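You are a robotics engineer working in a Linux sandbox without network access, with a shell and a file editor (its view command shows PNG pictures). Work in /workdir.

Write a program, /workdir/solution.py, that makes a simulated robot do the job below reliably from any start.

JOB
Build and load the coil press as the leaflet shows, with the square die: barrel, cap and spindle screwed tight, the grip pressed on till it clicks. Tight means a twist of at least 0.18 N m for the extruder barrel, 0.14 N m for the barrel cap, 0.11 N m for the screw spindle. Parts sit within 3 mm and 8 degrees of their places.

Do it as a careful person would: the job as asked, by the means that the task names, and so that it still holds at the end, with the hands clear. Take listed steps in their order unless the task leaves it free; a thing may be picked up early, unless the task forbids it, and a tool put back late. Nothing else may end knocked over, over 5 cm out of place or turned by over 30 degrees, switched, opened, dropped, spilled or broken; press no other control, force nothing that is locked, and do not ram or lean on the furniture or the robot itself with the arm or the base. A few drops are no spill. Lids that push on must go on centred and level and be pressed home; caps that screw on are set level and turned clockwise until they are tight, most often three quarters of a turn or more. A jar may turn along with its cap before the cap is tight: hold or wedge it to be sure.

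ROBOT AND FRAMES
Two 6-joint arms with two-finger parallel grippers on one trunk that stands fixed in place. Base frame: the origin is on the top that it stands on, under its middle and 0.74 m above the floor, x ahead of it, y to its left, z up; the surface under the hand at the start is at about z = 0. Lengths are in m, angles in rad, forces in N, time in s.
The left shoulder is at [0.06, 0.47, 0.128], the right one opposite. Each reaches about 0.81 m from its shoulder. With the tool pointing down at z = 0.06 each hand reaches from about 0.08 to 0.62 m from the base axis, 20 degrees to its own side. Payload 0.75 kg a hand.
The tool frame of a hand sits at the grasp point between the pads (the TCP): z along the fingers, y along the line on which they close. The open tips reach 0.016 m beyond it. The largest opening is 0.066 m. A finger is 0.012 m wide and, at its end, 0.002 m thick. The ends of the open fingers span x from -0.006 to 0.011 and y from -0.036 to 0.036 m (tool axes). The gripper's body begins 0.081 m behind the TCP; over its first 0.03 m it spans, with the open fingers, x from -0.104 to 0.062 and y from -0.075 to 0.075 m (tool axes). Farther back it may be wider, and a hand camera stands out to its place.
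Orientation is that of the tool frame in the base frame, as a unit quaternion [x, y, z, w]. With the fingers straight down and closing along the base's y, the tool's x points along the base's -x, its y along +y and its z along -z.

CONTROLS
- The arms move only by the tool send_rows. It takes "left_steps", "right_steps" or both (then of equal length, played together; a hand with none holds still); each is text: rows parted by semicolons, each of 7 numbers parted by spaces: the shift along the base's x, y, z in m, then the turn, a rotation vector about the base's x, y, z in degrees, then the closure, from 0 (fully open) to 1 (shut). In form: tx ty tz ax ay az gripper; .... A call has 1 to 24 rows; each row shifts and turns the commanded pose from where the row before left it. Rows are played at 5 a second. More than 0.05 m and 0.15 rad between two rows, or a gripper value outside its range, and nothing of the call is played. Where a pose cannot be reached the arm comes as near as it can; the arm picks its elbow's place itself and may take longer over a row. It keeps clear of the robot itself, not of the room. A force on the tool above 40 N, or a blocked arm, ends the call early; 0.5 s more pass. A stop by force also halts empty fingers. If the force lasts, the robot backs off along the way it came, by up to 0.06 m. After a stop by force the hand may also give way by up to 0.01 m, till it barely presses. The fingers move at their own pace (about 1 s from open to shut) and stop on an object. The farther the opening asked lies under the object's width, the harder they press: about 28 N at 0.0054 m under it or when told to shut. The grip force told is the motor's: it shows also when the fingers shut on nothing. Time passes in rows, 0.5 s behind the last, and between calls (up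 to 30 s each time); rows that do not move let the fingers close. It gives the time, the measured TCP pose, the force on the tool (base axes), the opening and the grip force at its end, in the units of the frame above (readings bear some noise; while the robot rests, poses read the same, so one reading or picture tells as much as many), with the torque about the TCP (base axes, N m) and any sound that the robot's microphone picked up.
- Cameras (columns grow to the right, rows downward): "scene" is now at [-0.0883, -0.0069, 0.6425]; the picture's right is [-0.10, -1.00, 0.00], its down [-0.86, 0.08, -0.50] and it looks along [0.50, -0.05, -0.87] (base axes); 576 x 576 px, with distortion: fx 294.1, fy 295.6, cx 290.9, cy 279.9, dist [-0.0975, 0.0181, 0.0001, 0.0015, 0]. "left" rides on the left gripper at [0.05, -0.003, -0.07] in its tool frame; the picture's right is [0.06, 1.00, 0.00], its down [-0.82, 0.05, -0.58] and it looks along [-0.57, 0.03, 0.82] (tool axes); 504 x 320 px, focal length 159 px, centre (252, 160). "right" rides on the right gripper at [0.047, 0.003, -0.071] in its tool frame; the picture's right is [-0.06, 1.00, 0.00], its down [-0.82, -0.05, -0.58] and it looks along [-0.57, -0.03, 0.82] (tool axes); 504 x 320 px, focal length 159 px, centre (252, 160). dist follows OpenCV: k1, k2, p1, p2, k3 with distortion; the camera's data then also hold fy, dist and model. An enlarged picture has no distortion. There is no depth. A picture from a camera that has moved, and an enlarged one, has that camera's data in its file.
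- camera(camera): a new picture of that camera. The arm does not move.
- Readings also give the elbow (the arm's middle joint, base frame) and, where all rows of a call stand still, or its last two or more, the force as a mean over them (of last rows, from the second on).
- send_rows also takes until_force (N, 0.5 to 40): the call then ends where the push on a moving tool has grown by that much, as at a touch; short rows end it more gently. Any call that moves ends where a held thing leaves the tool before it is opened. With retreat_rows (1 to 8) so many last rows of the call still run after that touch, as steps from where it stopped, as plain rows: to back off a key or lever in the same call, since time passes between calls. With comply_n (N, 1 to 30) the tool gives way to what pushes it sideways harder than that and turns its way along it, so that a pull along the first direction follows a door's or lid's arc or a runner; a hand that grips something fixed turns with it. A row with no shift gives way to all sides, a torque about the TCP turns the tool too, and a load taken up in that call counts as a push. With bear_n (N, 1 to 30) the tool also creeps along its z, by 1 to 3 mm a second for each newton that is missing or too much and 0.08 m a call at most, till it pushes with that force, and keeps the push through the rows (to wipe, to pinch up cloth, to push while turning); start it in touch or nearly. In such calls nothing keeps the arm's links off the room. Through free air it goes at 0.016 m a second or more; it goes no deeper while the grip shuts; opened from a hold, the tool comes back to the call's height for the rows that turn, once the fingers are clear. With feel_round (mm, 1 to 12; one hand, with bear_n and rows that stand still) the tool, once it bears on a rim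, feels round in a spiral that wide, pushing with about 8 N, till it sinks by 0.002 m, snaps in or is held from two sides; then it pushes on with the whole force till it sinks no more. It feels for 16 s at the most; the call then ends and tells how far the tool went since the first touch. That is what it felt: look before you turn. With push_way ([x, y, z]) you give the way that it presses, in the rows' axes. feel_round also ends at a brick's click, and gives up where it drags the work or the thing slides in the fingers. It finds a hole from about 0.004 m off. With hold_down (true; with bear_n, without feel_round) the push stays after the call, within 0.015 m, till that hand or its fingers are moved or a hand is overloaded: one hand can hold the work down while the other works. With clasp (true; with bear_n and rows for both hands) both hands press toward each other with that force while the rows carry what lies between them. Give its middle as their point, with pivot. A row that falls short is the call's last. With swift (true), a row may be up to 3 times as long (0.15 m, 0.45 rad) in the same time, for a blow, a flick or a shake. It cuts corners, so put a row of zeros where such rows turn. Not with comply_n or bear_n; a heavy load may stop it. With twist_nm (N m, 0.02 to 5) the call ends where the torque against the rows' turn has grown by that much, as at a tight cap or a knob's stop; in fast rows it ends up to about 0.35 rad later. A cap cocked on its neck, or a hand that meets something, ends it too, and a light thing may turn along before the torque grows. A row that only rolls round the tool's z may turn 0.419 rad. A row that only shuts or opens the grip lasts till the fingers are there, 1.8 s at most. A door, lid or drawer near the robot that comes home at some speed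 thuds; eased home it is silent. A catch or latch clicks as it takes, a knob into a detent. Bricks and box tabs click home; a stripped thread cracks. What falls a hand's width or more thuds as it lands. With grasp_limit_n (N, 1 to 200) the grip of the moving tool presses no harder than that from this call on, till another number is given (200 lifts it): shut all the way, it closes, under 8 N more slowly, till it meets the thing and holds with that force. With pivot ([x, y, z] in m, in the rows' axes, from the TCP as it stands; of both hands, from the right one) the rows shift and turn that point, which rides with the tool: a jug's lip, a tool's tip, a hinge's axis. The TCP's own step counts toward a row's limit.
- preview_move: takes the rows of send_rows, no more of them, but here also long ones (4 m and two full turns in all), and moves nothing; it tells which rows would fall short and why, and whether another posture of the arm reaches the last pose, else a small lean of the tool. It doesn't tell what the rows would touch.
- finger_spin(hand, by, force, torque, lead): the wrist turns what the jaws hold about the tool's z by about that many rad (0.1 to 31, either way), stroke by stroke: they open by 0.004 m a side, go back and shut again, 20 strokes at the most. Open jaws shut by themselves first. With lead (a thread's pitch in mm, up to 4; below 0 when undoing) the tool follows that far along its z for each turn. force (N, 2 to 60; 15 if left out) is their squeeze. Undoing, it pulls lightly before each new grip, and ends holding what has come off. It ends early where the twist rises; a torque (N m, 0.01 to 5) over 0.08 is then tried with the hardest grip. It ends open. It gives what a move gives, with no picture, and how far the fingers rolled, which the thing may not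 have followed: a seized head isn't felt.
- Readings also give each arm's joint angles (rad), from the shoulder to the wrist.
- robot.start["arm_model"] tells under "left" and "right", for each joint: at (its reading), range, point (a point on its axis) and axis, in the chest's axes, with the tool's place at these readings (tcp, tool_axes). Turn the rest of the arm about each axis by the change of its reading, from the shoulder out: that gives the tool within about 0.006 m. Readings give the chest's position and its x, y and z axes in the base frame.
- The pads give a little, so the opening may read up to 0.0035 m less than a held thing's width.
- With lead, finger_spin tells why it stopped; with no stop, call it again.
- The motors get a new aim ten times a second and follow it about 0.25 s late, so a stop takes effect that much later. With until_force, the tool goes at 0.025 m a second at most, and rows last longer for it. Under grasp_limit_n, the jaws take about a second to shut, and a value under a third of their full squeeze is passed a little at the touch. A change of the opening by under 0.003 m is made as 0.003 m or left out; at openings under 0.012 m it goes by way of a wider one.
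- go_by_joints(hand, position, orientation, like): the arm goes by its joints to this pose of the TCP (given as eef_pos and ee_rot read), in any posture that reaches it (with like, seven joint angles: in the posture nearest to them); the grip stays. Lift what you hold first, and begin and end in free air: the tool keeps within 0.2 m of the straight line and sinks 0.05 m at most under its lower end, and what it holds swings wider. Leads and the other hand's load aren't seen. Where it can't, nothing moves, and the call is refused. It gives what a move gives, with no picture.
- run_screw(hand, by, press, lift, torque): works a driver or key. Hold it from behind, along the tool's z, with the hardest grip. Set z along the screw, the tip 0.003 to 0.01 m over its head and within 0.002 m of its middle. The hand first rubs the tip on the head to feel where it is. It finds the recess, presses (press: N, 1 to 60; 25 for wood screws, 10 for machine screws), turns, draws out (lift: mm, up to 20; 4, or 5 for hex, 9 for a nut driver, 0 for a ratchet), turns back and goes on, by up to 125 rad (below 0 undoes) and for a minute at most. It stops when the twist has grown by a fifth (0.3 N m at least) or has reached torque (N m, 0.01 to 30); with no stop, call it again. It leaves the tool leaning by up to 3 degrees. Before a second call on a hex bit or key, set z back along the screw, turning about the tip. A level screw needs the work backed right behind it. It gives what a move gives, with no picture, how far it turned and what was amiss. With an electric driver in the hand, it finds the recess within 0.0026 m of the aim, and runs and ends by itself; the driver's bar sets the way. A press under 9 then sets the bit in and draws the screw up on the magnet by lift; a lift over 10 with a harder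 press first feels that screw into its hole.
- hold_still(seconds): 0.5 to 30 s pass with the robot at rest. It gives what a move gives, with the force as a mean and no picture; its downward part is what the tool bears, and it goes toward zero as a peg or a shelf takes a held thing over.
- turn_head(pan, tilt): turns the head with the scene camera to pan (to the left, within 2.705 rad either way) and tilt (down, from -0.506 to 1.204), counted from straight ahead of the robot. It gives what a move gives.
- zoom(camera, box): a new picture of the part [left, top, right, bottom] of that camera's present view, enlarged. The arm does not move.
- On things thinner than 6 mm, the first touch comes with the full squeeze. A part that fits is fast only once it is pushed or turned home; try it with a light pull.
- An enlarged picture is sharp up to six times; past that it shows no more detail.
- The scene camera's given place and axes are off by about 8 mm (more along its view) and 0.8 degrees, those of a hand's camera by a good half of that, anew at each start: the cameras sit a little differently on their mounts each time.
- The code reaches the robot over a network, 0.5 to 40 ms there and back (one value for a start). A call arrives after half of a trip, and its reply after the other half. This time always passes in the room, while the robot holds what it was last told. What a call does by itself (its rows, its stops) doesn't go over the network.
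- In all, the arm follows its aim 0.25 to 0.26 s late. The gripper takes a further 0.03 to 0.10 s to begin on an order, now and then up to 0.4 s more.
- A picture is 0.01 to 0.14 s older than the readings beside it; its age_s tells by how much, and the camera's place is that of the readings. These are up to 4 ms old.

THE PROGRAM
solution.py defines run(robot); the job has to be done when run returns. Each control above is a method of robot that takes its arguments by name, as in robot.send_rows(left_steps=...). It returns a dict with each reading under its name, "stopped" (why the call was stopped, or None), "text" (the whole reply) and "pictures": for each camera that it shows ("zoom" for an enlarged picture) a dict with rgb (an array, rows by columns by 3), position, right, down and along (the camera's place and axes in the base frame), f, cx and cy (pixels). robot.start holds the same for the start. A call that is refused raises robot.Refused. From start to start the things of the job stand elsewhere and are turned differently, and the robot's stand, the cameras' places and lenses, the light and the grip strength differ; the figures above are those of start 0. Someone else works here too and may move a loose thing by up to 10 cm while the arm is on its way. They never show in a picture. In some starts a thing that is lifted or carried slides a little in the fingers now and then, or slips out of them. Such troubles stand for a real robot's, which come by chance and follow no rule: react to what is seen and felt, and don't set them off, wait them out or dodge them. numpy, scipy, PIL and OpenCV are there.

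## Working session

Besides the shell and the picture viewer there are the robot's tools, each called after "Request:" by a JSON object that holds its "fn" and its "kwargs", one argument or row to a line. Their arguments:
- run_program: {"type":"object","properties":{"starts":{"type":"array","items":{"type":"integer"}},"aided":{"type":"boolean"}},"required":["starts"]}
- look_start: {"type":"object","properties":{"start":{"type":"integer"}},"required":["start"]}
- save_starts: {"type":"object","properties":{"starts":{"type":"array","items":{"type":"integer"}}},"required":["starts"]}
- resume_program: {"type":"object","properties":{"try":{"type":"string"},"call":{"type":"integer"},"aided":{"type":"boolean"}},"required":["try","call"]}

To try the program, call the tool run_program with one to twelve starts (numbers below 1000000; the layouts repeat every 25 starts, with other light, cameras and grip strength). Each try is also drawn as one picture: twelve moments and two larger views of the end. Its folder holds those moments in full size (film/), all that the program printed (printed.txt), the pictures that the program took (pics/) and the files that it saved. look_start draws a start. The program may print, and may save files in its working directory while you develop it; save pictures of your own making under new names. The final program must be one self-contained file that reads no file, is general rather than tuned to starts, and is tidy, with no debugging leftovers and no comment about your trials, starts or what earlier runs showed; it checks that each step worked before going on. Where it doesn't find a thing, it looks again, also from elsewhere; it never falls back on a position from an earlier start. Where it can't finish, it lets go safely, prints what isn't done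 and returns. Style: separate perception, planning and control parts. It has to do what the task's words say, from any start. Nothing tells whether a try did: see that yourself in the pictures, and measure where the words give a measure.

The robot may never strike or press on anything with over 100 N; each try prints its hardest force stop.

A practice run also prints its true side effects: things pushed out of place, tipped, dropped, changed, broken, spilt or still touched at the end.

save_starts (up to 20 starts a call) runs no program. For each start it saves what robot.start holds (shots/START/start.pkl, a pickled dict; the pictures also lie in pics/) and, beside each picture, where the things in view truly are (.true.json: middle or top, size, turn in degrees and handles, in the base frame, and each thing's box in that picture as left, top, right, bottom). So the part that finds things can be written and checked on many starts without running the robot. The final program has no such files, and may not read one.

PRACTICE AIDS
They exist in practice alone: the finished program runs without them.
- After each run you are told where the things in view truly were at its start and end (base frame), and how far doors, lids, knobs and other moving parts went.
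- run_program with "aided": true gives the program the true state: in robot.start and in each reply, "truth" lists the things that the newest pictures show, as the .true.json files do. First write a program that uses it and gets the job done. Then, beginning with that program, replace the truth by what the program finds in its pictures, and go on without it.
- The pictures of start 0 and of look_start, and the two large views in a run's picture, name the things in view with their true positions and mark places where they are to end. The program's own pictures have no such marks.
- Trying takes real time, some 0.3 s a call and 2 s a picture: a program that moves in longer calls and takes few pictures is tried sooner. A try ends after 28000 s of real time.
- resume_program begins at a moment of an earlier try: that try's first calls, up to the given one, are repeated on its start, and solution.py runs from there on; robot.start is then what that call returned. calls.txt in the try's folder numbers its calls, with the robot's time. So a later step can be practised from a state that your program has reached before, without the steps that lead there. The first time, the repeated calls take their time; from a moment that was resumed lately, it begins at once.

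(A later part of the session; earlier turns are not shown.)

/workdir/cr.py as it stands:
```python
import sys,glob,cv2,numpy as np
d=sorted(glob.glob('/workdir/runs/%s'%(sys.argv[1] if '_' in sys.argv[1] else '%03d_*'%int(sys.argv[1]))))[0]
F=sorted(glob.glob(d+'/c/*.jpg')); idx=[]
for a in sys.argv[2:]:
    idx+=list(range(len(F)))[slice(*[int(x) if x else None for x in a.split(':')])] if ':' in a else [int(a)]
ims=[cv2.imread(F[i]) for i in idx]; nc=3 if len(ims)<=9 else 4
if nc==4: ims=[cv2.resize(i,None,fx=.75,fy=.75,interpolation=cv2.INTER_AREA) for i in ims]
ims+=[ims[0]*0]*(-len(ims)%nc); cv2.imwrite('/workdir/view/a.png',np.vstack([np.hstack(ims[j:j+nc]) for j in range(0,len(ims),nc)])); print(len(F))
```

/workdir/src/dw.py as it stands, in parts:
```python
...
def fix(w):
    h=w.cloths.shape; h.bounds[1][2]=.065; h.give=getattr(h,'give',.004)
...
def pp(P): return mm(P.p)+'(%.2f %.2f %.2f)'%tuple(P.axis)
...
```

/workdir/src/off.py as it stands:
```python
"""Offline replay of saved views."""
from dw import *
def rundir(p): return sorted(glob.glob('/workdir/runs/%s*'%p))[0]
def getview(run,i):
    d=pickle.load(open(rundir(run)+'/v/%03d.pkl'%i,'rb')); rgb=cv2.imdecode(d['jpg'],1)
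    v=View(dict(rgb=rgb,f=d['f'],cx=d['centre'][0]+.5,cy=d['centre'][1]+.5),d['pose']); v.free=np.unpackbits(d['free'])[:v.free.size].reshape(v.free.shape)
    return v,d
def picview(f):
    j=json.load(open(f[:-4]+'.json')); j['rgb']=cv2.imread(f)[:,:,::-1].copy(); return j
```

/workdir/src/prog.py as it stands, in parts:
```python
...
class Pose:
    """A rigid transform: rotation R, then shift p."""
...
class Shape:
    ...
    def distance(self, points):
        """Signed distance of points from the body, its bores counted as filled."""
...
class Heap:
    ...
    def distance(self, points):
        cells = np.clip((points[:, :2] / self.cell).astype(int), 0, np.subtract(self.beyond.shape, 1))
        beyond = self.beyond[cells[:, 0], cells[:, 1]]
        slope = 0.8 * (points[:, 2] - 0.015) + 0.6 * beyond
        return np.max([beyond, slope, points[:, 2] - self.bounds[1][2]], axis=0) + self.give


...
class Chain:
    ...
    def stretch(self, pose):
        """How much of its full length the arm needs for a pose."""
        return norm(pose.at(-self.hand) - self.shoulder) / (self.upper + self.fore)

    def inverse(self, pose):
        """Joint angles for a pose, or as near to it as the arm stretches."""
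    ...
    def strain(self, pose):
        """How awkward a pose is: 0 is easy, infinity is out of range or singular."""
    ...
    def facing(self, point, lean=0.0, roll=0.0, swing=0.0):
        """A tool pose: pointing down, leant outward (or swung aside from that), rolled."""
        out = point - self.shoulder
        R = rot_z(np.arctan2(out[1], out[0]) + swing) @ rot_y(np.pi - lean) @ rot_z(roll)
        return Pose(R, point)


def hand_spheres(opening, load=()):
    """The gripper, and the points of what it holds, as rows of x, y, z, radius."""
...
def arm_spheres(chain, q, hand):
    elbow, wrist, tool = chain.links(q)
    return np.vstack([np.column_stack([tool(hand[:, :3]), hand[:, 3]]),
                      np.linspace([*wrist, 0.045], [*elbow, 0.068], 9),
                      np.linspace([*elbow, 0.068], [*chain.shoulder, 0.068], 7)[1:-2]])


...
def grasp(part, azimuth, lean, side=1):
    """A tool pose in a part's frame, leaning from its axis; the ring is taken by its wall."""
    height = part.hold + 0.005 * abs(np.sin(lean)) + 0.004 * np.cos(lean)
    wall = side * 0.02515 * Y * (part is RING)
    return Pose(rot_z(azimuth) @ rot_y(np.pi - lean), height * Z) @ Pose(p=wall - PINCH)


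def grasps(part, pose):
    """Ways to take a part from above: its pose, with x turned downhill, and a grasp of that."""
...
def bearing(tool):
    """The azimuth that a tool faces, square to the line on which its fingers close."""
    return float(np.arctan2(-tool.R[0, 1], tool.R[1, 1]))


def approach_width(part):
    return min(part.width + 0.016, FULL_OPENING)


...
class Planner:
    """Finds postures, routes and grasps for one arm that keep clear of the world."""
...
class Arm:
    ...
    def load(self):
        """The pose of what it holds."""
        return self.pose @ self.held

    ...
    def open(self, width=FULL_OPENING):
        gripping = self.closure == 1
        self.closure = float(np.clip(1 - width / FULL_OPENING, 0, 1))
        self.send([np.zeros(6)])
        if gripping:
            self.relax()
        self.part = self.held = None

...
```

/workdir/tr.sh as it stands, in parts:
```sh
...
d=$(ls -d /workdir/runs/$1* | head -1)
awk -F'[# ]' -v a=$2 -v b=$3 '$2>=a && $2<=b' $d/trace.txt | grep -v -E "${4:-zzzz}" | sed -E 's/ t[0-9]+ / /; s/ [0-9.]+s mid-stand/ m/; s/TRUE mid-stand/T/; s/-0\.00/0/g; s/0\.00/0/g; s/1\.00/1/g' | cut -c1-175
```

```bash
cd /workdir && for s in 126 128 140; do echo == $s; grep -n -E "=====|>>|PICK|HOOK|shut|held|TEXT|STOP" runs/050_start$s/trace.txt | awk -F: '{ $1=""; print}' | awk '/===== square/{exit} {print}' | sed -E 's/ t[0-9]+ / /' | cut -c1-130 | head -42; done
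```

```text
== 126
 #60 ===== sealing ring wall 141
 #64 PICK r sealing ring cost 0.6 lean 32 tool [ 0.26  0.46 -0.85] -> [536.3 -80.2 80.0](0.00 0.00 1.00)
 #70 shut 20 op 3.6 F 21
 #73 held [11.8 24.9 14.2](-0.70 -0.06 -0.71) op 0.0036
 #73 picked held [11.8 24.9 14.2](-0.70 -0.06 -0.71) op 0.0036
 #74 STOP stopped in row 18 (right hand)  the held thing left the tool; the commanded pose is now the measured one
 #74 TEXT ['heard  thud']
 #74 >> Trouble  stopped in row 18 (right hand)  the held thing left the tool; the commanded pose is now the measured one.
 #75 >> Trouble  the sealing ring slipped out of the fingers.
 #88 PICK r sealing ring cost 0.9 lean 40 tool [-0.    0.64 -0.77] -> [536.3 -80.2 80.0](0.00 0.00 1.00)
 #96 shut 20 op 4.7 F 20
 #98 held [8.3 -25.5 17.1](-0.65 0.04 -0.76) op 0.0047
 #98 picked held [8.3 -25.5 17.1](-0.65 0.04 -0.76) op 0.0047
 #102 held [8.3 -25.5 17.1](-0.65 0.04 -0.76) op 0.0047
 #102 HOOK r lean 40 ahead [-0.84  0.55  0.  ] [0.0 0.0]
 #118 >> The sealing ring is not in its seat.
 #121 PICK r sealing ring cost 1.2 lean 32 tool [ 0.45  0.41 -0.79] -> [536.0 -80.9 79.4](0.00 0.00 1.00)
 #127 shut 20 op 3.6 F 20
 #130 held [10.6 -24.8 20.7](-0.77 -0.02 -0.64) op 0.0036
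 #130 picked held [10.6 -24.8 20.7](-0.77 -0.02 -0.64) op 0.0036
 #135 held [10.9 -24.8 20.4](-0.77 -0.02 -0.64) op 0.0036
 #135 HOOK r lean 50 ahead [-0.98  0.22  0.  ] [0.0 0.0]
 #150 >> The sealing ring is in place.
== 128
 #62 ===== sealing ring wall 164
 #65 PICK r sealing ring cost 0.7 lean 32 tool [ 0.27  0.46 -0.85] -> [536.6 -74.1 80.0](0.00 0.00 1.00)
 #72 shut 20 op 4.5 F 20
 #74 held [8.7 25.6 17.4](-0.53 -0.03 -0.85) op 0.0045
 #74 picked held [8.7 25.6 17.4](-0.53 -0.03 -0.85) op 0.0045
 #78 held [8.9 25.6 17.3](-0.53 -0.03 -0.85) op 0.0045
 #78 HOOK r lean 32 ahead [ 0.69 -0.73  0.  ] [0.0 0.0]
 #90 >> The sealing ring is not in its seat.
 #93 PICK r sealing ring cost 1.3 lean 40 tool [ 0.53  0.17 -0.83] -> [535.8 -74.4 79.8](0.00 0.00 1.00)
 #106 shut 20 op 4.2 F 20
 #108 held [9.7 25.5 19.8](-0.68 -0.01 -0.73) op 0.0042
 #108 picked held [9.7 25.5 19.8](-0.68 -0.01 -0.73) op 0.0042
 #112 held [10.3 25.7 19.3](-0.68 -0.01 -0.73) op 0.0042
 #112 HOOK r lean 43 ahead [ 0.84 -0.54  0.  ] [0.0 0.0]
 #124 >> The sealing ring stayed on the rim.
 #126 held [9.7 26.0 17.6](-0.68 -0.08 -0.73) op 0.0039
 #130 held [9.7 26.0 17.7](-0.68 -0.08 -0.73) op 0.0039
 #130 HOOK r lean 43 ahead [ 0.39 -0.92  0.  ] [2.0 0.0]
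 #138 STOP stopped in row 4 (right hand)  the held thing left the tool; the commanded pose is now the measured one
 #141 >> The sealing ring stayed on the rim.
 #143 >> Trouble  the sealing ring slipped out of the fingers.
 #147 >> The sealing ring is not in its seat.
 #150 PICK r sealing ring cost 1.2 lean 40 tool [ 0.58  0.2  -0.79] -> [535.3 -74.2 79.5](0.00 0.00 1.00)
 #160 shut 20 op 3.9 F 20
 #161 STOP stopped in row 5 (right hand)  the held thing left the tool; the commanded pose is now the measured one
 #162 >> Trouble  the sealing ring slipped out of the fingers.
 #167 >> The sealing ring is not in its seat.
 #170 PICK r sealing ring cost 1.5 lean 56 tool [ 0.32  0.56 -0.76] -> [535.3 -74.2 79.5](0.00 0.00 1.00)
 #177 shut 20 op 3.6 F 20
 #179 held [10.0 -24.6 16.6](-0.81 0.03 -0.58) op 0.0036
 #179 picked held [10.0 -24.6 16.6](-0.81 0.03 -0.58) op 0.0036
 #183 held [10.1 -24.6 17.0](-0.81 0.02 -0.58) op 0.0036
 #183 HOOK r lean 54 ahead [-1.   -0.01  0.  ] [0.0 0.0]
 #197 >> The sealing ring is not in its seat.
 #200 PICK r sealing ring cost 1.1 lean 32 tool [ 0.45  0.4  -0.79] -> [536.1 -75.1 79.4](0.00 0.00 1.00)
 #211 shut 20 op 4.2 F 18
 #212 STOP stopped in row 4 (right hand)  the held thing left the tool; the commanded pose is now the measured one
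 #213 >> Trouble  the sealing ring slipped out of the fingers.
 #217 >> The sealing ring is not in its seat.
 #226 >> Trouble  no hand can take the sealing ring as it lies.
 #238 >> Trouble  no hand can take the sealing ring as it lies.
 #238 >> Stopped  the sealing ring could not be built in. Not built in  sealing ring, square die, extruder barrel, terracotta clay
== 140
 #64 ===== sealing ring wall 155
 #69 PICK r sealing ring cost 1.3 lean 15 tool [ 0.25  0.07 -0.97] -> [411.5 -89.5 12.0](0.00 0.00 1.00)
 #75 shut 20 op 3.6 F 20
 #77 held [4.2 24.8 19.4](-0.26 -0.02 -0.97) op 0.0036
 #77 picked held [4.2 24.8 19.4](-0.26 -0.02 -0.97) op 0.0036
 #79 held [4.3 24.8 19.3](-0.26 -0.02 -0.97) op 0.0036
 #89 PICK l sealing ring cost 1.1 lean 40 tool [ 0.32 -0.56 -0.77] -> [600.7 147.9 80.0](0.00 0.00 1.00)
 #97 shut 20 op 0.0 F 16
 #99 >> Trouble  the fingers missed the sealing ring.
 #105 >> Trouble  the sealing ring is not where it was seen.
 #123 PICK r sealing ring cost 1.3 lean 15 tool [ 0.18  0.18 -0.97] -> [411.5 -89.5 12.0](0.00 0.00 1.00)
 #129 shut 20 op 3.6 F 20
 #131 held [4.6 -25.1 19.3](-0.25 0.01 -0.97) op 0.0036
 #131 picked held [4.6 -25.1 19.3](-0.25 0.01 -0.97) op 0.0036
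 #133 held [4.7 -25.0 19.2](-0.25 0.01 -0.97) op 0.0039
 #143 PICK l sealing ring cost 1.1 lean 40 tool [ 0.32 -0.56 -0.77] -> [600.7 147.9 80.0](0.00 0.00 1.00)
 #149 shut 20 op 4.8 F 21
 #151 held [7.6 -25.0 18.6](-0.63 0.03 -0.77) op 0.0048
 #151 picked held [7.6 -25.0 18.6](-0.63 0.03 -0.77) op 0.0048
 #155 held [7.7 -24.9 18.3](-0.63 0.03 -0.78) op 0.0048
 #155 HOOK l lean 39 ahead [0.48 0.87 0.  ] [0.0 0.0]
 #169 >> The sealing ring is in place.
```

```bash
cd /workdir && cat exp/k5.py | head -40; grep -n -E "terracotta|clay plug" runs/050_start135/trace.txt | head -20 | cut -c1-190; echo; grep -n -E "white clay|te clay" runs/050_start140/trace.txt | head -12 | cut -c1-190
```

```text
import sys; sys.path.insert(0,'/workdir/src')
from off import *
def why(W,arm,part,P,n=30):
    pl=Planner(W,arm); hand=np.vstack([hand_spheres(approach_width(part)), hand_spheres(part.width)[:16]])
    for e,g in list(grasps(part,P))[:n]:
        t=e@g; sp=arm_spheres(arm.chain,arm.chain.inverse(t),hand); o=[]
        for th,Q in W.places.items():
            if th is not part:
                d=th.shape.distance(Q.inv(sp[:,:3]))-sp[:,3]
                if d.min()<.002: o.append('%s %.0f@%d'%(th.name[-6:],d.min()*1000,d.argmin()))
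        z=(sp[:,2]-sp[:,3]); print('lean %.0f'%np.degrees(np.arcsin(-g.R[2,0])),np.round(t.axis,2),'strain %.1f'%arm.chain.strain(t),'z %.0f@%d'%(z.min()*1000,z.argmin()),*o)
if __name__=='__main__':
    w=pickle.load(open(rundir('047_start0')+'/ck_7.pkl','rb')); W=w.world; L,R=w.arms
    ax=unit([-.86,.51,.12]); why(W,L,SPINDLE,Pose(turn_onto(Z,ax),[.4848,.2658,.007]))
8:#18 t20   place terracotta clay plug [675.6 31.5 1.0](0.00 0.00 1.00) yaw -0
9:#18 t20   place white clay plug [417.4 30.4 12.3](-0.00 -0.01 1.00) yaw -0
168:#290 t568 ===== terracotta clay plug wall 402
171:#296 t584  c46 l ta clay plug [674.9 30.3 1.9](-0.00 0.01 1.00) e0.85 c0.99 s0.84 d [-0.7 -1.1 0.9] 0.2s mid-stand [195.8 136.4 2.4] TRUE mid-stand [196.0 136.0 0.0] y-36 t0
174:#296 t584 >> Trouble: no hand can take the terracotta clay plug as it lies.
177:#299 t592  c47 l ta clay plug [675.1 30.3 1.5](-0.00 0.01 1.00) e0.85 c1.00 s0.84 d [0.1 -0.1 -0.4] 0.2s mid-stand [195.9 136.4 2.0] TRUE mid-stand [196.0 136.0 0.0] y-36 t0
180:#299 t592 >> Trouble: no hand can take the terracotta clay plug as it lies.
183:#302 t599  c48 l ta clay plug [675.4 30.0 2.3](-0.01 0.01 1.00) e0.84 c1.00 s0.84 d [0.3 -0.2 0.8] 0.2s mid-stand [196.2 136.1 2.8] TRUE mid-stand [196.0 136.0 0.0] y-36 t0
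186:#302 t599 >> Trouble: no hand can take the terracotta clay plug as it lies.
187:#302 t599 SEARCH terracotta clay plug
194:#310 t612   place white clay plug [417.4 30.4 12.3](-0.00 -0.01 1.00) yaw -0
205:#317 t646  c49 l ta clay plug [675.3 30.3 1.8](-0.00 0.01 1.00) e0.85 c1.00 s0.85 d [1.3 -3.7 1.8] 0.2s mid-stand [196.1 136.4 2.3] TRUE mid-stand [196.0 136.0 0.0] y-36 t0
208:#317 t646 >> Trouble: no hand can take the terracotta clay plug as it lies.
211:#320 t653  c50 l ta clay plug [675.0 30.5 1.7](-0.00 0.00 1.00) e0.85 c1.00 s0.85 d [-0.3 0.2 -0.1] 0.2s mid-stand [195.8 136.6 2.2] TRUE mid-stand [196.0 136.0 0.0] y-36 t0
214:#320 t653 >> Trouble: no hand can take the terracotta clay plug as it lies.
217:#323 t660  c51 l ta clay plug [674.9 30.0 1.9](-0.00 0.01 1.00) e0.84 c1.00 s0.84 d [-0.0 -0.5 0.2] 0.2s mid-stand [195.8 136.1 2.4] TRUE mid-stand [196.0 136.0 0.0] y-36 t0
220:#323 t660 >> Trouble: no hand can take the terracotta clay plug as it lies.
221:#323 t660 SEARCH terracotta clay plug
228:#331 t673   place white clay plug [417.4 30.4 12.3](-0.00 -0.01 1.00) yaw -0
239:#338 t707  c52 l ta clay plug [675.2 30.4 1.6](-0.00 0.00 1.00) e0.85 c1.00 s0.85 d [0.8 -3.3 1.3] 0.2s mid-stand [196.1 136.5 2.1] TRUE mid-stand [196.0 136.0 0.0] y-36 t0

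10:#18 t20   place white clay plug [645.6 33.4 1.9](-0.03 -0.01 1.00) yaw -0
73:#113 t288   place white clay plug [645.6 33.4 1.9](-0.03 -0.01 1.00) yaw -0
150:#194 t463   place white clay plug [645.6 33.4 1.9](-0.03 -0.01 1.00) yaw -0
329:#480 t992   place white clay plug [645.6 33.4 1.9](-0.03 -0.01 1.00) yaw -0
440:#588 t1184 ===== white clay plug wall 854
443:#591 t1190  c115 l te clay plug [636.4 34.6 13.5](-0.01 -0.01 1.00) e0.71 c0.98 s0.69 d [-9.0 1.2 11.6] 0.4s mid-stand [32.5 -115.8 13.1] TRUE mid-stand [37.0 -115.0 15.0] y112 t0
446:#597 t1220  c116 r te clay plug [633.5 32.4 10.5](0.00 0.00 1.00) e0.82 c0.96 s0.79 d [-2.7 -2.1 -3.1] 0.3s mid-stand [29.8 -117.9 10.1] TRUE mid-stand [37.0 -115.0 15.0] y112 t0
449:#597 t1220 >> Trouble: no hand can take the white clay plug as it lies.
452:#603 t1246  c117 l te clay plug [637.3 30.7 16.0](-0.02 0.01 1.00) e0.68 c0.99 s0.64 d [4.2 -1.0 5.0] 0.4s mid-stand [33.3 -119.5 15.5] TRUE mid-stand [37.0 -115.0 15.0] y112 t0
455:#609 t1274  c118 r te clay plug [634.3 32.3 10.6](0.00 0.00 1.00) e0.80 c0.96 s0.77 d [-3.5 2.4 -3.4] 0.4s mid-stand [30.6 -117.9 10.2] TRUE mid-stand [37.0 -115.0 15.0] y112 t0
458:#609 t1274 >> Trouble: no hand can take the white clay plug as it lies.
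461:#615 t1305  c119 l te clay plug [637.7 30.7 16.4](-0.02 0.01 1.00) e0.68 c0.99 s0.64 d [3.6 -1.0 5.4] 0.4s mid-stand [33.7 -119.4 15.9] TRUE mid-stand [37.0 -115.0 15.0] y112 t0
```

```bash
cd /workdir && cat > exp/o1.py <<'E'
import sys; sys.path.insert(0,'/workdir/src'); sys.path.insert(0,'/workdir/exp')
from off import *
def why(W,arm,part,P,n=12):
    pl=Planner(W,arm); hand=np.vstack([hand_spheres(approach_width(part)), hand_spheres(part.width)[:16]])
    L=sorted(((arm.chain.stretch(e@g),i,e,g) for i,(e,g) in enumerate(grasps(part,P))),key=lambda x:x[:2])
    for s,i,e,g in L[:n]:
        t=e@g; sp=arm_spheres(arm.chain,arm.chain.inverse(t),hand); o=[]
        for th,Q in W.places.items():
            if th is not part:
                d=th.shape.distance(Q.inv(sp[:,:3]))-sp[:,3]
                if d.min()<.002: o.append('%s %.0f@%d'%(th.name[-6:],d.min()*1000,d.argmin()))
        z=(sp[:,2]-sp[:,3]); print('lean %.0f'%np.degrees(np.arcsin(-g.R[2,0])),np.round(t.axis,2),'stretch %.3f strain %.1f'%(s,arm.chain.strain(t)),'z %.0f@%d'%(z.min()*1000,z.argmin()),*o)
if __name__=='__main__':
  for run,ck,part,p in (('050_start135','3',RED_PLUG,[.675,.0303,.001]),('050_start140','4',WHITE_PLUG,[.6373,.0307,.013])):
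    w=pickle.load(open(rundir(run)+'/ck_%s.pkl'%ck,'rb')); fix(w); W=w.world
    print(run,'board',pp(W.places[BOARD]),np.degrees(W.places[BOARD].yaw))
    for arm in w.arms:
        print(arm.hand,arm.chain.shoulder,arm.chain.upper,arm.chain.fore,arm.chain.hand); why(W,arm,part,Pose(p=p),6)
E
python exp/o1.py; ls runs/050_start135 runs/050_start140 | head -40
```

```text
050_start135 board [509.5 -71.2 0.0](0.00 -0.00 1.00) 89.74605021643173
left [0.06 0.47 0.12] 0.3058825591628264 0.2999701485148147 0.1997208301605018
lean 56 [ 0.72 -0.41 -0.56] stretch 0.964 strain inf z 12@152  board -0@152
lean 56 [ 0.59 -0.59 -0.56] stretch 0.967 strain inf z 12@152  board -0@152
lean -50 [ 0.66 -0.38 -0.64] stretch 0.980 strain inf z -4@56  board -2@60
lean -50 [ 0.54 -0.54 -0.64] stretch 0.983 strain inf z -4@56  board -2@60
lean 56 [ 0.8  -0.21 -0.56] stretch 0.986 strain inf z 12@152  board -0@152
lean 56 [ 0.41 -0.72 -0.56] stretch 0.995 strain inf z 12@152  board -0@152
right [ 0.06 -0.47  0.13] 0.3059249254310606 0.30002194919705455 0.19980913392535385
lean 56 [ 0.59  0.59 -0.56] stretch 1.020 strain inf z 11@152  board -1@152 eaflet -70@181 barrel -32@174
lean 56 [ 0.72  0.41 -0.56] stretch 1.023 strain inf z 11@152  board -1@152 eaflet -76@181 barrel -52@173
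lean -50 [ 0.54  0.54 -0.64] stretch 1.035 strain inf z -5@56  board -1@60 eaflet -68@181 stand -15@153 barrel -33@174
lean -50 [ 0.66  0.38 -0.64] stretch 1.038 strain inf z -5@56  board -1@60 eaflet -76@181 stand -12@153 g ring 1@153 barrel -53@173
lean 56 [ 0.41  0.72 -0.56] stretch 1.042 strain inf z 11@152  board -1@152 eaflet -61@181
lean 56 [ 0.8   0.21 -0.56] stretch 1.050 strain inf z 11@152  board -1@152 eaflet -79@181 stand -4@138 barrel -24@174
050_start140 board [501.7 -70.7 0.0](-0.00 -0.00 1.00) 89.22175283287311
left [0.06 0.47 0.12] 0.3058548348481678 0.30004338019693083 0.19971935309328437
lean 56 [ 0.72 -0.41 -0.56] stretch 0.923 strain 1.4 z 24@152 stand -6@136 re die -2@122 barrel -12@122 y plug -1@109
lean 56 [ 0.59 -0.59 -0.56] stretch 0.923 strain 1.4 z 24@152 stand -7@135 re die 1@135 barrel -10@121 y plug -8@121
lean -50 [ 0.66 -0.38 -0.64] stretch 0.939 strain 1.4 z 8@56  board -4@56 stand -6@82 g ring -5@82 re die -6@96 barrel -12@111 y plug -1@97
lean -50 [ 0.54 -0.54 -0.64] stretch 0.939 strain 1.4 z 8@56  board -4@56 stand -7@153 g ring -5@82 re die -5@85 barrel -12@99 y plug -7@99
lean 56 [ 0.8  -0.21 -0.56] stretch 0.947 strain 1.4 z 24@152 stand 0@136
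lean 56 [ 0.41 -0.72 -0.56] stretch 0.948 strain 1.4 z 24@152 stand -11@154 g ring 1@154 re die -16@154 barrel -40@154 y plug -32@154
right [ 0.06 -0.47  0.13] 0.3058987741067296 0.30000203332644265 0.1998137382664165
lean 56 [ 0.59  0.59 -0.56] stretch 0.974 strain inf z 24@152 eaflet -26@181
lean 56 [ 0.72  0.41 -0.56] stretch 0.980 strain inf z 24@152 eaflet -41@181
lean -50 [ 0.54  0.54 -0.64] stretch 0.990 strain inf z 8@56  board -4@60 eaflet -35@181
lean 56 [ 0.41  0.72 -0.56] stretch 0.993 strain inf z 24@152 eaflet -21@181
lean -50 [ 0.66  0.38 -0.64] stretch 0.995 strain inf z 8@56  board -4@56 eaflet -52@181
lean 48 [ 0.53  0.53 -0.67] stretch 1.007 strain inf z 27@4 eaflet -48@181
runs/050_start135:
c
calls.txt
ck_0.pkl
ck_1.pkl
ck_2.pkl
ck_3.pkl
ck_setup.pkl
film
film.png
log.pkl
pics
printed.txt
solution.py
survey18.jpg
survey310.jpg
survey331.jpg
survey352.jpg
trace.txt
v

runs/050_start140:
c
calls.txt
ck_0.pkl
ck_1.pkl
ck_2.pkl
ck_3.pkl
ck_4.pkl
ck_setup.pkl
film
film.png
log.pkl
pics
printed.txt
solution.py
survey113.jpg
survey18.jpg
survey194.jpg
survey480.jpg
```

```bash
cd /workdir && ls -t exp/*.py | head -40 | tr '\n' ' '; grep -l "ferrying" exp/*.py; ls shots | tr '\n' ' '; cat src/dv.py | head -60
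```

```text
exp/o1.py exp/n5.py exp/n4.py exp/n2.py exp/n3.py exp/n1.py exp/m2.py exp/m3.py exp/m1.py exp/k7.py exp/k6.py exp/k4.py exp/k5.py exp/k2.py exp/k3.py exp/k1.py exp/h4.py exp/h5.py exp/h3.py exp/h2.py exp/h1.py exp/g7.py exp/g6.py exp/g5.py exp/g4.py exp/g3.py exp/g2.py exp/g1.py exp/f1.py exp/e1.py exp/d5.py exp/d4.py exp/d3.py exp/d2.py exp/d1.py exp/c1.py exp/b1.py exp/a9.py exp/a8.py exp/a7.py exp/k4.py
0 1 10 11 12 13 14 15 16 17 18 19 2 20 21 22 23 24 25 26 27 3 4 5 6 7 8 9 """Practice helpers."""
import pickle,glob,json,time,sys,os
from prog import *
np.set_printoptions(precision=2, suppress=True, linewidth=200)
def draw(v,shape,pose,im=None,k=1.5,col=(0,255,0)):
    if im is None: im=cv2.resize(v.rgb[:,:,::-1],None,fx=k,fy=k,interpolation=cv2.INTER_CUBIC)
    _,U,_=edges_in_picture(v,shape,pose,4)
    for u,s in zip(U,v.shows(U)):
        if np.abs(u).max()<5000: cv2.circle(im,tuple(int(x) for x in ((u+.5)*k-.5)*16),11,col if s else (255,0,255),-1,cv2.LINE_AA,4)
    return im
def crop(v,shape,pose,size=380,txt=''):
    u=v.project(pose(shape.hull)); c=(u.max(0)+u.min(0))/2; k=float(np.clip(size/(np.ptp(u,axis=0).max()*1.25),0.7,5))
    im=draw(v,shape,pose,k=k); im=cv2.getRectSubPix(im,(size,size),tuple(float(x) for x in np.clip(c*k,0,np.array(im.shape[1::-1])-1)))
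    cv2.putText(im,txt,(3,13),0,0.42,(0,255,255),1,cv2.LINE_AA); return im
def mont(ims,nc,f='view/a.png'):
    ims=list(ims)
    while len(ims)%nc: ims.append(ims[0]*0)
    cv2.imwrite('/workdir/'+f,np.vstack([np.hstack(ims[i:i+nc]) for i in range(0,len(ims),nc)]))
def dims(views,poses,make,prm,free,colour=None):
    """Fit shape dimensions and poses together."""
    from scipy.optimize import least_squares
    prm=dict(prm); mk=lambda x:make(type('o',(),{**prm,**dict(zip(free,x))})); x=np.array([prm[k] for k in free],float); K=len(x)
    for sig in (4,3,3,2,2,1.5,1.5,1.2,1.2):
        A=np.zeros((K+6*len(views),)*2); b=np.zeros(len(A)); sh=mk(x)
        for i,(v,P) in enumerate(zip(views,poses)):
            W,u,n=edges_in_picture(v,sh,P,3); d,w=v.nearest_edges(u,n,sig); w=w*v.shows(u)/(1+(d/(.5*sig))**2)
            z=(W-v.pose.p)@v.pose.R; G=np.c_[n,-(n*z[:,:2]).sum(1)/z[:,2]]*v.f/z[:,2:]@v.pose.R.T
            L=P.inv(W); r=np.hypot(L[:,0],L[:,1]); J=np.zeros((len(W),len(A)))
            for j in range(K):
                s2=mk(x+np.eye(K)[j]); dL=np.zeros_like(L)
                for (z0,r0),(z1,r1) in zip(sh.circles,s2.circles):
                    m=(abs(L[:,2]-z0)<1e-6)&(abs(r-r0)<1e-6); dL[m]=np.c_[L[m,:2]*(r1/r0-1),np.full(m.sum(),z1-z0)]
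                for (z0,z1,r0),(_,_,r1) in zip(sh.flanks,s2.flanks):
                    m=(L[:,2]>z0+1e-6)&(L[:,2]<z1-1e-6)&(abs(r-r0)<1e-6); dL[m,:2]=L[m,:2]*(r1/r0-1)
                J[:,j]=(G*(dL@P.R.T)).sum(1)
            J[:,K+6*i:K+6*i+6]=np.c_[G,np.cross(W-P.p,G)]; A+=J.T@(J*w[:,None]); b+=J.T@(w*d)
        s=np.linalg.solve(A+np.diag([3.]*K+([1e4]*3+[1e2]*3)*len(views)),b); x=x+s[:K]
        poses=[Pose(rot(s[K+6*i+3:K+6*i+6])@P.R,P.p+s[K+6*i:K+6*i+3]) for i,P in enumerate(poses)]
    return {k:round(float(a),2) for k,a in zip(free,x)},mk(x),poses
```

```bash
cd /workdir && cat exp/k4.py; nproc; python - <<'E'
import json,glob
for s in range(25):
    f=glob.glob('/workdir/shots/%d/pics/*scene*.true.json'%s)[0]
    t=json.load(open(f)); t=t['things'] if isinstance(t,dict) else t
    d={x['name']:x for x in t}
    print(s,' '.join('%s(%.0f,%.0f)'%(k.split()[-1][:4] if 'plug' not in k else k[:3],1000*(v.get('centre') or v.get('top'))[0],1000*(v.get('centre') or v.get('top'))[1]) for k,v in d.items() if any(w in k for w in('stand','ring','square','barrel','plug','piston','spindle','grip'))))
E
```

```text
import sys; sys.path.insert(0,'/workdir/src')
from off import *
w=pickle.load(open(rundir('047_start0')+'/ck_7.pkl','rb')); fix(w); W=w.world; L,R=w.arms; S.f=sys.stdout
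for i in (95,96,97,98):
    v,d=getview('047_start0',i); t=time.time(); s=locate(v,SPINDLE.shape,'steel',d['guesses'],d['radius']); P=W.rested(SPINDLE,s.pose,v.pose.p,.002)
    print(pp(s.pose),pp(P),'%.2f %.2f %.1fs'%(s.edges,s.score,time.time()-t)); W.places[SPINDLE]=P
    c=prog.ferrying(W,SPINDLE,L,R)
    pl=Planner(W,L); ok=[(e,g) for e,g in grasps(SPINDLE,P) if pl.has_room(SPINDLE,e@g)]; print(len(ok),len(list(grasps(SPINDLE,P))))
for i in range(28,36):
    v,d=getview('047_start3',i); s=locate(v,BARREL.shape,'steel',d['guesses'],d['radius']); print('%.2f %.2f'%(s.edges,s.score),end=' | ')
2
0 stan(530,-75) ring(490,-345) die(580,-295) ter(366,52) whi(351,120) pist(573,119) barr(436,-255) cap(395,-42) spin(446,288) grip(549,270)
1 stan(530,-75) ring(490,-345) die(580,-295) ter(393,-24) whi(508,122) pist(399,106) barr(399,-265) cap(667,171) spin(618,256) grip(490,220)
2 stan(530,-75) ring(490,-345) die(580,-295) ter(674,51) whi(403,-118) pist(609,42) barr(389,-328) cap(481,144) spin(521,290) grip(628,271)
3 stan(531,-74) ring(482,-342) die(574,-295) ter(598,73) whi(430,3) pist(424,62) barr(374,-285) cap(499,68) spin(590,272) grip(529,195)
4 stan(547,-71) ring(512,-342) die(601,-290) ter(435,-33) whi(610,38) pist(538,117) barr(368,-244) cap(415,87) spin(341,164) grip(594,261)
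5 stan(535,-34) ring(490,-345) die(580,-295) ter(477,115) whi(418,52) pist(577,155) barr(395,-325) cap(651,135) spin(356,158) grip(385,237)
6 stan(549,-59) ring(497,-327) die(589,-281) ter(410,117) whi(381,53) pist(638,101) barr(444,-225) cap(530,118) spin(533,296) grip(601,228)
7 stan(530,-75) ring(490,-345) die(580,-295) ter(556,78) whi(356,141) pist(626,72) barr(409,-317) cap(385,-129) spin(488,232) grip(423,272)
8 stan(170,-25) ring(210,245) die(120,195) ter(236,-213) whi(130,-137) pist(34,-185) barr(22,281) cap(330,-169) spin(297,-283) grip(194,-317)
9 stan(530,-75) ring(490,-345) die(580,-295) ter(366,79) whi(353,-31) pist(529,118) barr(406,-397) cap(669,166) spin(481,269) grip(591,230)
10 stan(479,-107) ring(490,-345) die(580,-295) ter(675,29) whi(417,27) pist(503,48) barr(652,-330) cap(408,110) spin(330,238) grip(583,225)
11 stan(530,-87) ring(490,-345) die(580,-295) ter(382,-143) whi(398,-40) pist(467,140) barr(415,-238) cap(637,146) spin(519,258) grip(578,281)
12 stan(553,-66) ring(490,-345) die(580,-295) ter(428,-29) whi(381,-1) pist(554,83) barr(500,-445) cap(475,68) spin(360,300) grip(539,176)
13 stan(150,-51) ring(210,245) die(120,195) ter(295,2) whi(310,-113) pist(149,-203) barr(209,125) cap(30,-270) spin(361,-302) grip(185,-291)
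14 stan(548,-69) ring(511,-340) die(600,-289) ter(432,-81) whi(608,137) pist(385,133) barr(410,-244) cap(682,97) spin(449,255) grip(542,208)
15 stan(601,149) ring(485,-344) die(576,-295) ter(352,60) whi(639,34) pist(438,0) barr(403,-245) cap(439,123) spin(407,180) grip(572,278)
16 stan(530,-75) ring(490,-345) die(580,-295) ter(419,5) whi(389,146) pist(486,157) barr(413,-293) cap(495,64) spin(488,209) grip(651,189)
17 stan(458,-138) ring(490,-345) die(580,-295) ter(413,12) whi(405,127) pist(664,41) barr(388,-332) cap(474,154) spin(475,235) grip(622,198)
18 stan(550,-75) ring(539,-348) die(623,-289) ter(621,66) whi(407,-37) pist(523,138) barr(447,-297) cap(408,116) spin(527,238) grip(461,262)
19 stan(519,-52) ring(490,-345) die(580,-295) ter(356,-119) whi(638,161) pist(355,-46) barr(403,-254) cap(418,129) spin(661,323) grip(517,236)
20 stan(530,-75) ring(490,-345) die(580,-295) ter(559,51) whi(402,130) pist(397,34) barr(439,-275) cap(681,115) spin(516,287) grip(586,262)
21 stan(530,-75) ring(490,-345) die(580,-295) ter(474,118) whi(411,130) pist(368,45) barr(415,-223) cap(605,103) spin(457,301) grip(541,185)
22 stan(530,-75) ring(490,-345) die(580,-295) ter(429,-44) whi(357,149) pist(602,169) barr(393,-267) cap(430,54) spin(474,324) grip(669,201)
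23 stan(514,-97) ring(489,-344) die(578,-293) ter(415,-120) whi(528,143) pist(606,112) barr(490,-231) cap(408,31) spin(512,251) grip(603,276)
24 stan(530,-75) ring(490,-345) die(580,-295) ter(394,-23) whi(665,101) pist(653,158) barr(373,-282) cap(411,54) spin(408,182) grip(563,222)
```

```bash
cd /workdir && cat > exp/o2.py <<'E'
import sys; sys.path.insert(0,'/workdir/src'); sys.path.insert(0,'/workdir/exp')
from off import *
w=pickle.load(open(rundir('050_start135')+'/ck_3.pkl','rb')); fix(w); W=w.world; arm=w.arms[0]; ch=arm.chain
print(ch.limits.T, ch.crook, ch.shoulder)
p=np.array([.675,.0303,.0]); az=bearing(ch.facing(p))
for lean in (44,48,52,56,60,64):
    t=Pose(p=p)@grasp(RED_PLUG,az,np.radians(lean)); q=ch.inverse(t); sp=arm_spheres(ch,q,hand_spheres(.048))
    print(lean,'%.3f'%ch.stretch(t),q,'z %.0f'%(1000*(sp[16:,2]-sp[16:,3]).min()),np.round(1000*np.sort(sp[:,2]-sp[:,3])[:12]))
E
python exp/o2.py; python cr.py 050_start135 46
```

```text
[[-3.05 -1.82  0.03 -3.05 -1.83 -3.05]
 [ 3.05  1.22  3.11  3.05  2.2   3.05]] 0.19603695699604617 [0.06 0.47 0.12]
44 1.013 [ 0.62  1.29  0.2   0.    0.89 -0.  ] z 24 [13. 13. 13. 13. 18. 18. 18. 18. 20. 20. 20. 20.]
48 0.995 [ 0.62  1.21  0.4   0.    0.7  -0.  ] z 23 [14. 14. 14. 14. 18. 18. 18. 18. 21. 21. 21. 21.]
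52 0.978 [ 0.62  1.12  0.62  0.    0.5  -0.  ] z 17 [14. 14. 14. 14. 17. 18. 18. 18. 18. 22. 22. 22.]
56 0.962 [ 0.62  1.07  0.75  0.    0.35 -0.  ] z 11 [11. 14. 14. 14. 14. 17. 17. 17. 17. 21. 21. 21.]
60 0.949 [ 0.62  1.05  0.84  0.    0.21 -0.  ] z 4 [ 4. 13. 13. 13. 13. 13. 13. 13. 14. 14. 14. 14.]
64 0.937 [ 0.62  1.03  0.91  0.    0.08 -0.  ] z -3 [-3.  6.  6.  6.  6.  6.  6.  6. 14. 14. 14. 14.]
56
```

View /workdir/runs/050_start135/film.png

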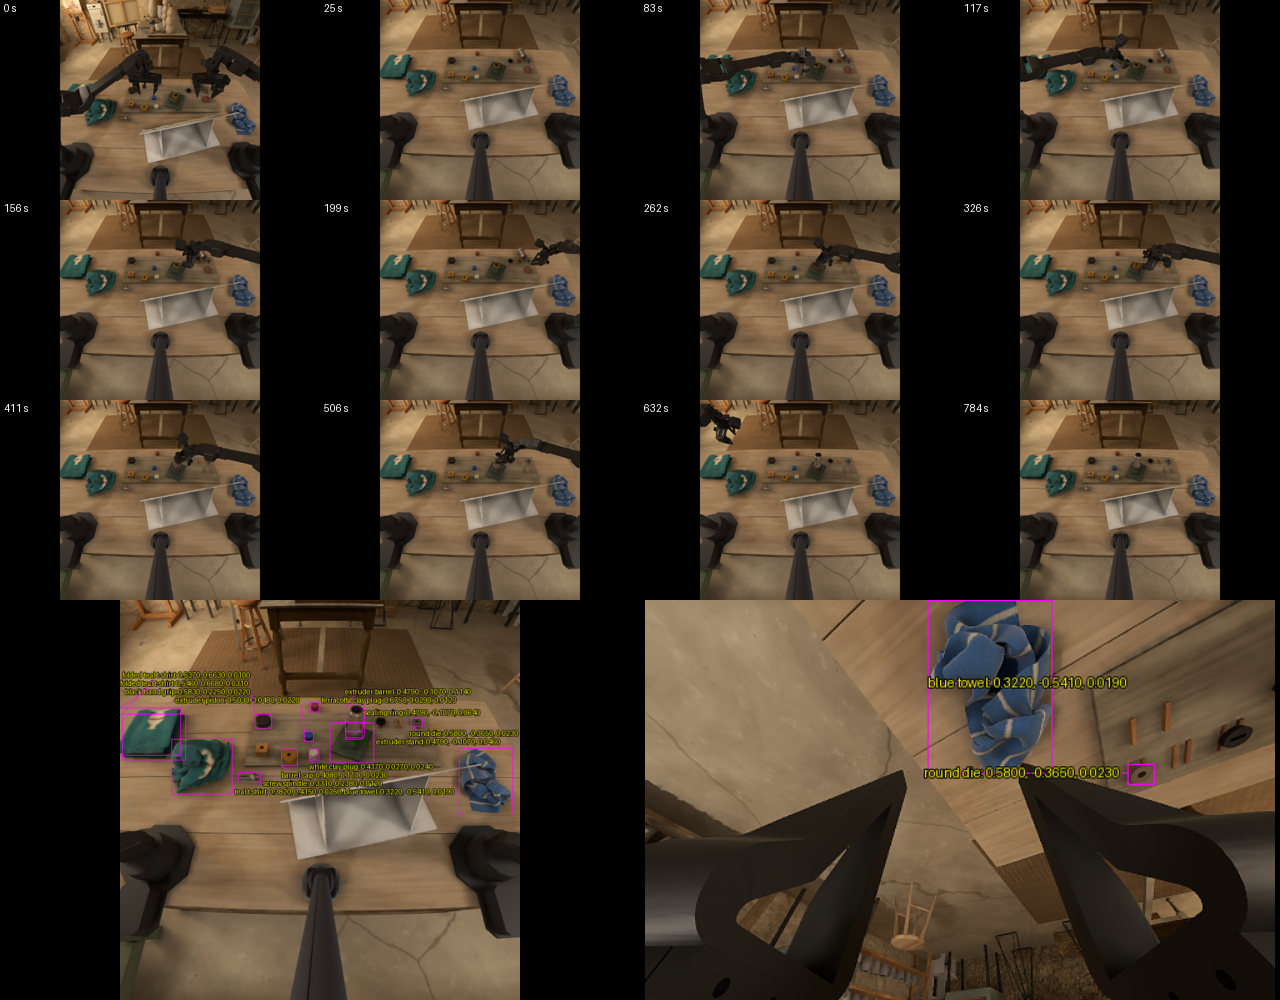

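```bash
cd /workdir && for s in 125 126 133; do grep -A9 -E "LEAD . (terra|white|extruder pis)" runs/050_start$s/trace.txt | grep -E "LEAD|led in| c[0-9]+ " | sed -E 's/ t[0-9]+ / /; s/ [0-9.]+s mid-stand/ m/; s/TRUE mid-stand/T/; s/-0\.00/0/g; s/0\.00/0/g; s/1\.00/1/g; s/\[[^]]*\]\(/(/' | cut -c1-150 | head -12; done; cat cr.py
```

```text
#330 LEAD r terracotta clay plug lean 38 stretch 0.88 [0.0 0.0]
#334  c65 r ta clay plug (0.13 0.16 0.98) e0.44 c1 s0.41 d [4.1 3.7 -2.6] m [5.3 4.8 151.5] T [1.0 0.0 153.0] y123 t10
#335  c66 r ta clay plug (0.16 0.18 0.97) e0.57 c1 s0.50 d [0.3 0.5 -2.3] m [4.6 4.2 152.3] T [1.0 0.0 153.0] y123 t10
#336 led in [2.4 2.7 140.4] tilt 0.01 F [18. 17.  5.] op 30.4
#337  c67 r ta clay plug (0 -0.01 1) e0.51 c1 s0.42 d [-0.9 -0.0 0.3] m [1.5 2.5 152.7] T [-1.0 -1.0 153.0] y124 t5
#375 LEAD l white clay plug lean 64 stretch 0.91 [0.0 0.0]
#380  c78 l te clay plug (0.09 -0.13 0.99) e0.57 c1 s0.41 d [4.4 -3.6 0.5] m [4.6 -4.2 151.4] T [0.0 -1.0 151.0] y74 t167
#381  c79 l te clay plug (0.14 -0.16 0.98) e0.69 c1 s0.52 d [-3.8 4.4 0.8] m [0.2 -0.6 151.1] T [0.0 -1.0 151.0] y74 t167
#382 led in [-1.8 1.3 137.5] tilt 0 F [ 23. -24.   3.] op 30.8
#411 LEAD l extruder piston lean 56 stretch 0.95 [0.0 0.0]
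#416  c88 l ruder piston (-0.15 0.19 0.97) e0.60 c1 s0.48 d [0.7 -0.9 0.1] m [-2.4 2.4 154.4] T [-1.0 1.0 154.0] y-150 t14
#417 led in [-0.7 1.2 145.7] tilt 0.10 F [-21.  21.  -4.] op 30.4
#489 LEAD r terracotta clay plug lean 41 stretch 0.85 [0.0 0.0]
#494  c69 r ta clay plug (0.11 0.08 0.99) e0.55 c1 s0.48 d [3.2 2.0 -2.2] m [5.6 2.9 152.9] T [1.0 1.0 155.0] y19 t9
#495  c70 r ta clay plug (0.22 0.15 0.96) e0.62 c1 s0.51 d [-4.3 -3.8 -0.3] m [3.3 1.4 155.4] T [1.0 1.0 155.0] y19 t9
#496 led in [4.3 1.7 134.7] tilt 0.01 F [19. 17.  2.] op 30.2
#543 LEAD r white clay plug lean 41 stretch 0.86 [0.0 0.0]
#547  c82 r te clay plug (0.14 0.12 0.98) e0.53 c1 s0.46 d [2.2 1.0 -1.5] m [3.2 2.1 152.9] T [2.0 2.0 154.0] y168 t12
#548  c83 r te clay plug (0.15 0.12 0.98) e0.65 c1 s0.55 d [-2.3 -2.3 -2.9] m [2.6 1.9 153.3] T [2.0 2.0 154.0] y168 t12
#549 led in [1.0 0.8 137.4] tilt 0 F [17. 14.  5.] op 31.0
#550  c84 r te clay plug (0.04 0.03 1) e0.74 c1 s0.54 d [-2.3 -1.5 0.8] m [-1.3 -0.8 150.1] T [0.0 0.0 150.0] y168 t2
#596 LEAD r extruder piston lean 40 stretch 0.85 [0.0 0.0]
#600  c95 r ruder piston (0.14 0.11 0.98) e0.61 c1 s0.52 d [-0.1 -0.0 0.1] m [0.3 -0.0 152.3] T [2.0 1.0 152.0] y44 t10
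#601 led in [-1.8 -1.0 139.6] tilt 0.01 F [13. 12.  1.] op 30.6
#324 LEAD r terracotta clay plug lean 1 stretch 0.88 [0.0 0.0]
#332  c55 r ta clay plug (0.05 0.17 0.98) e0.73 c1 s0.62 d [0.0 -0.1 0.1] m [0.8 2.2 157.8] T [1.0 2.0 158.0] y43 t9
#360 LEAD r white clay plug lean 1 stretch 0.88 [0.0 0.0]
#366  c63 r te clay plug (0.16 0.01 0.99) e0.79 c1 s0.71 d [-0.1 0.0 0.1] m [2.2 -0.1 158.8] T [2.0 0.0 159.0] y70 t8
#367 led in [0.7 -0.7 135.4] tilt 0.01 F [ 6. 19.  6.] op 31.2
#390 LEAD r extruder piston lean 1 stretch 0.87 [0.0 0.0]
#394  c71 r ruder piston (0.15 0.01 0.99) e0.72 c1 s0.60 d [0.0 0.1 -0.1] m [1.5 -0.1 155.6] T [2.0 -1.0 155.0] y50 t8
#395 led in [0.4 -0.6 139.4] tilt 0 F [ 6. 18.  8.] op 30.8
#396  c72 r ruder piston (0 0.01 1) e0.69 c1 s0.59 d [-0.1 -0.1 -0.0] m [0.3 -0.7 149.4] T [0.0 -1.0 149.0] y49 t0
import sys,glob,cv2,numpy as np
d=sorted(glob.glob('/workdir/runs/%s'%(sys.argv[1] if '_' in sys.argv[1] else '%03d_*'%int(sys.argv[1]))))[0]
F=sorted(glob.glob(d+'/c/*.jpg')); idx=[]
for a in sys.argv[2:]:
    idx+=list(range(len(F)))[slice(*[int(x) if x else None for x in a.split(':')])] if ':' in a else [int(a)]
ims=[cv2.imread(F[i]) for i in idx]; nc=3 if len(ims)<=9 else 4
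if nc==4: ims=[cv2.resize(i,None,fx=.75,fy=.75,interpolation=cv2.INTER_AREA) for i in ims]
ims+=[ims[0]*0]*(-len(ims)%nc); cv2.imwrite('/workdir/view/a.png',np.vstack([np.hstack(ims[j:j+nc]) for j in range(0,len(ims),nc)])); print(len(F))
```

```bash
cd /workdir && python cr.py 050_start125 65 66 67 78 79 88
```

```text
203
```

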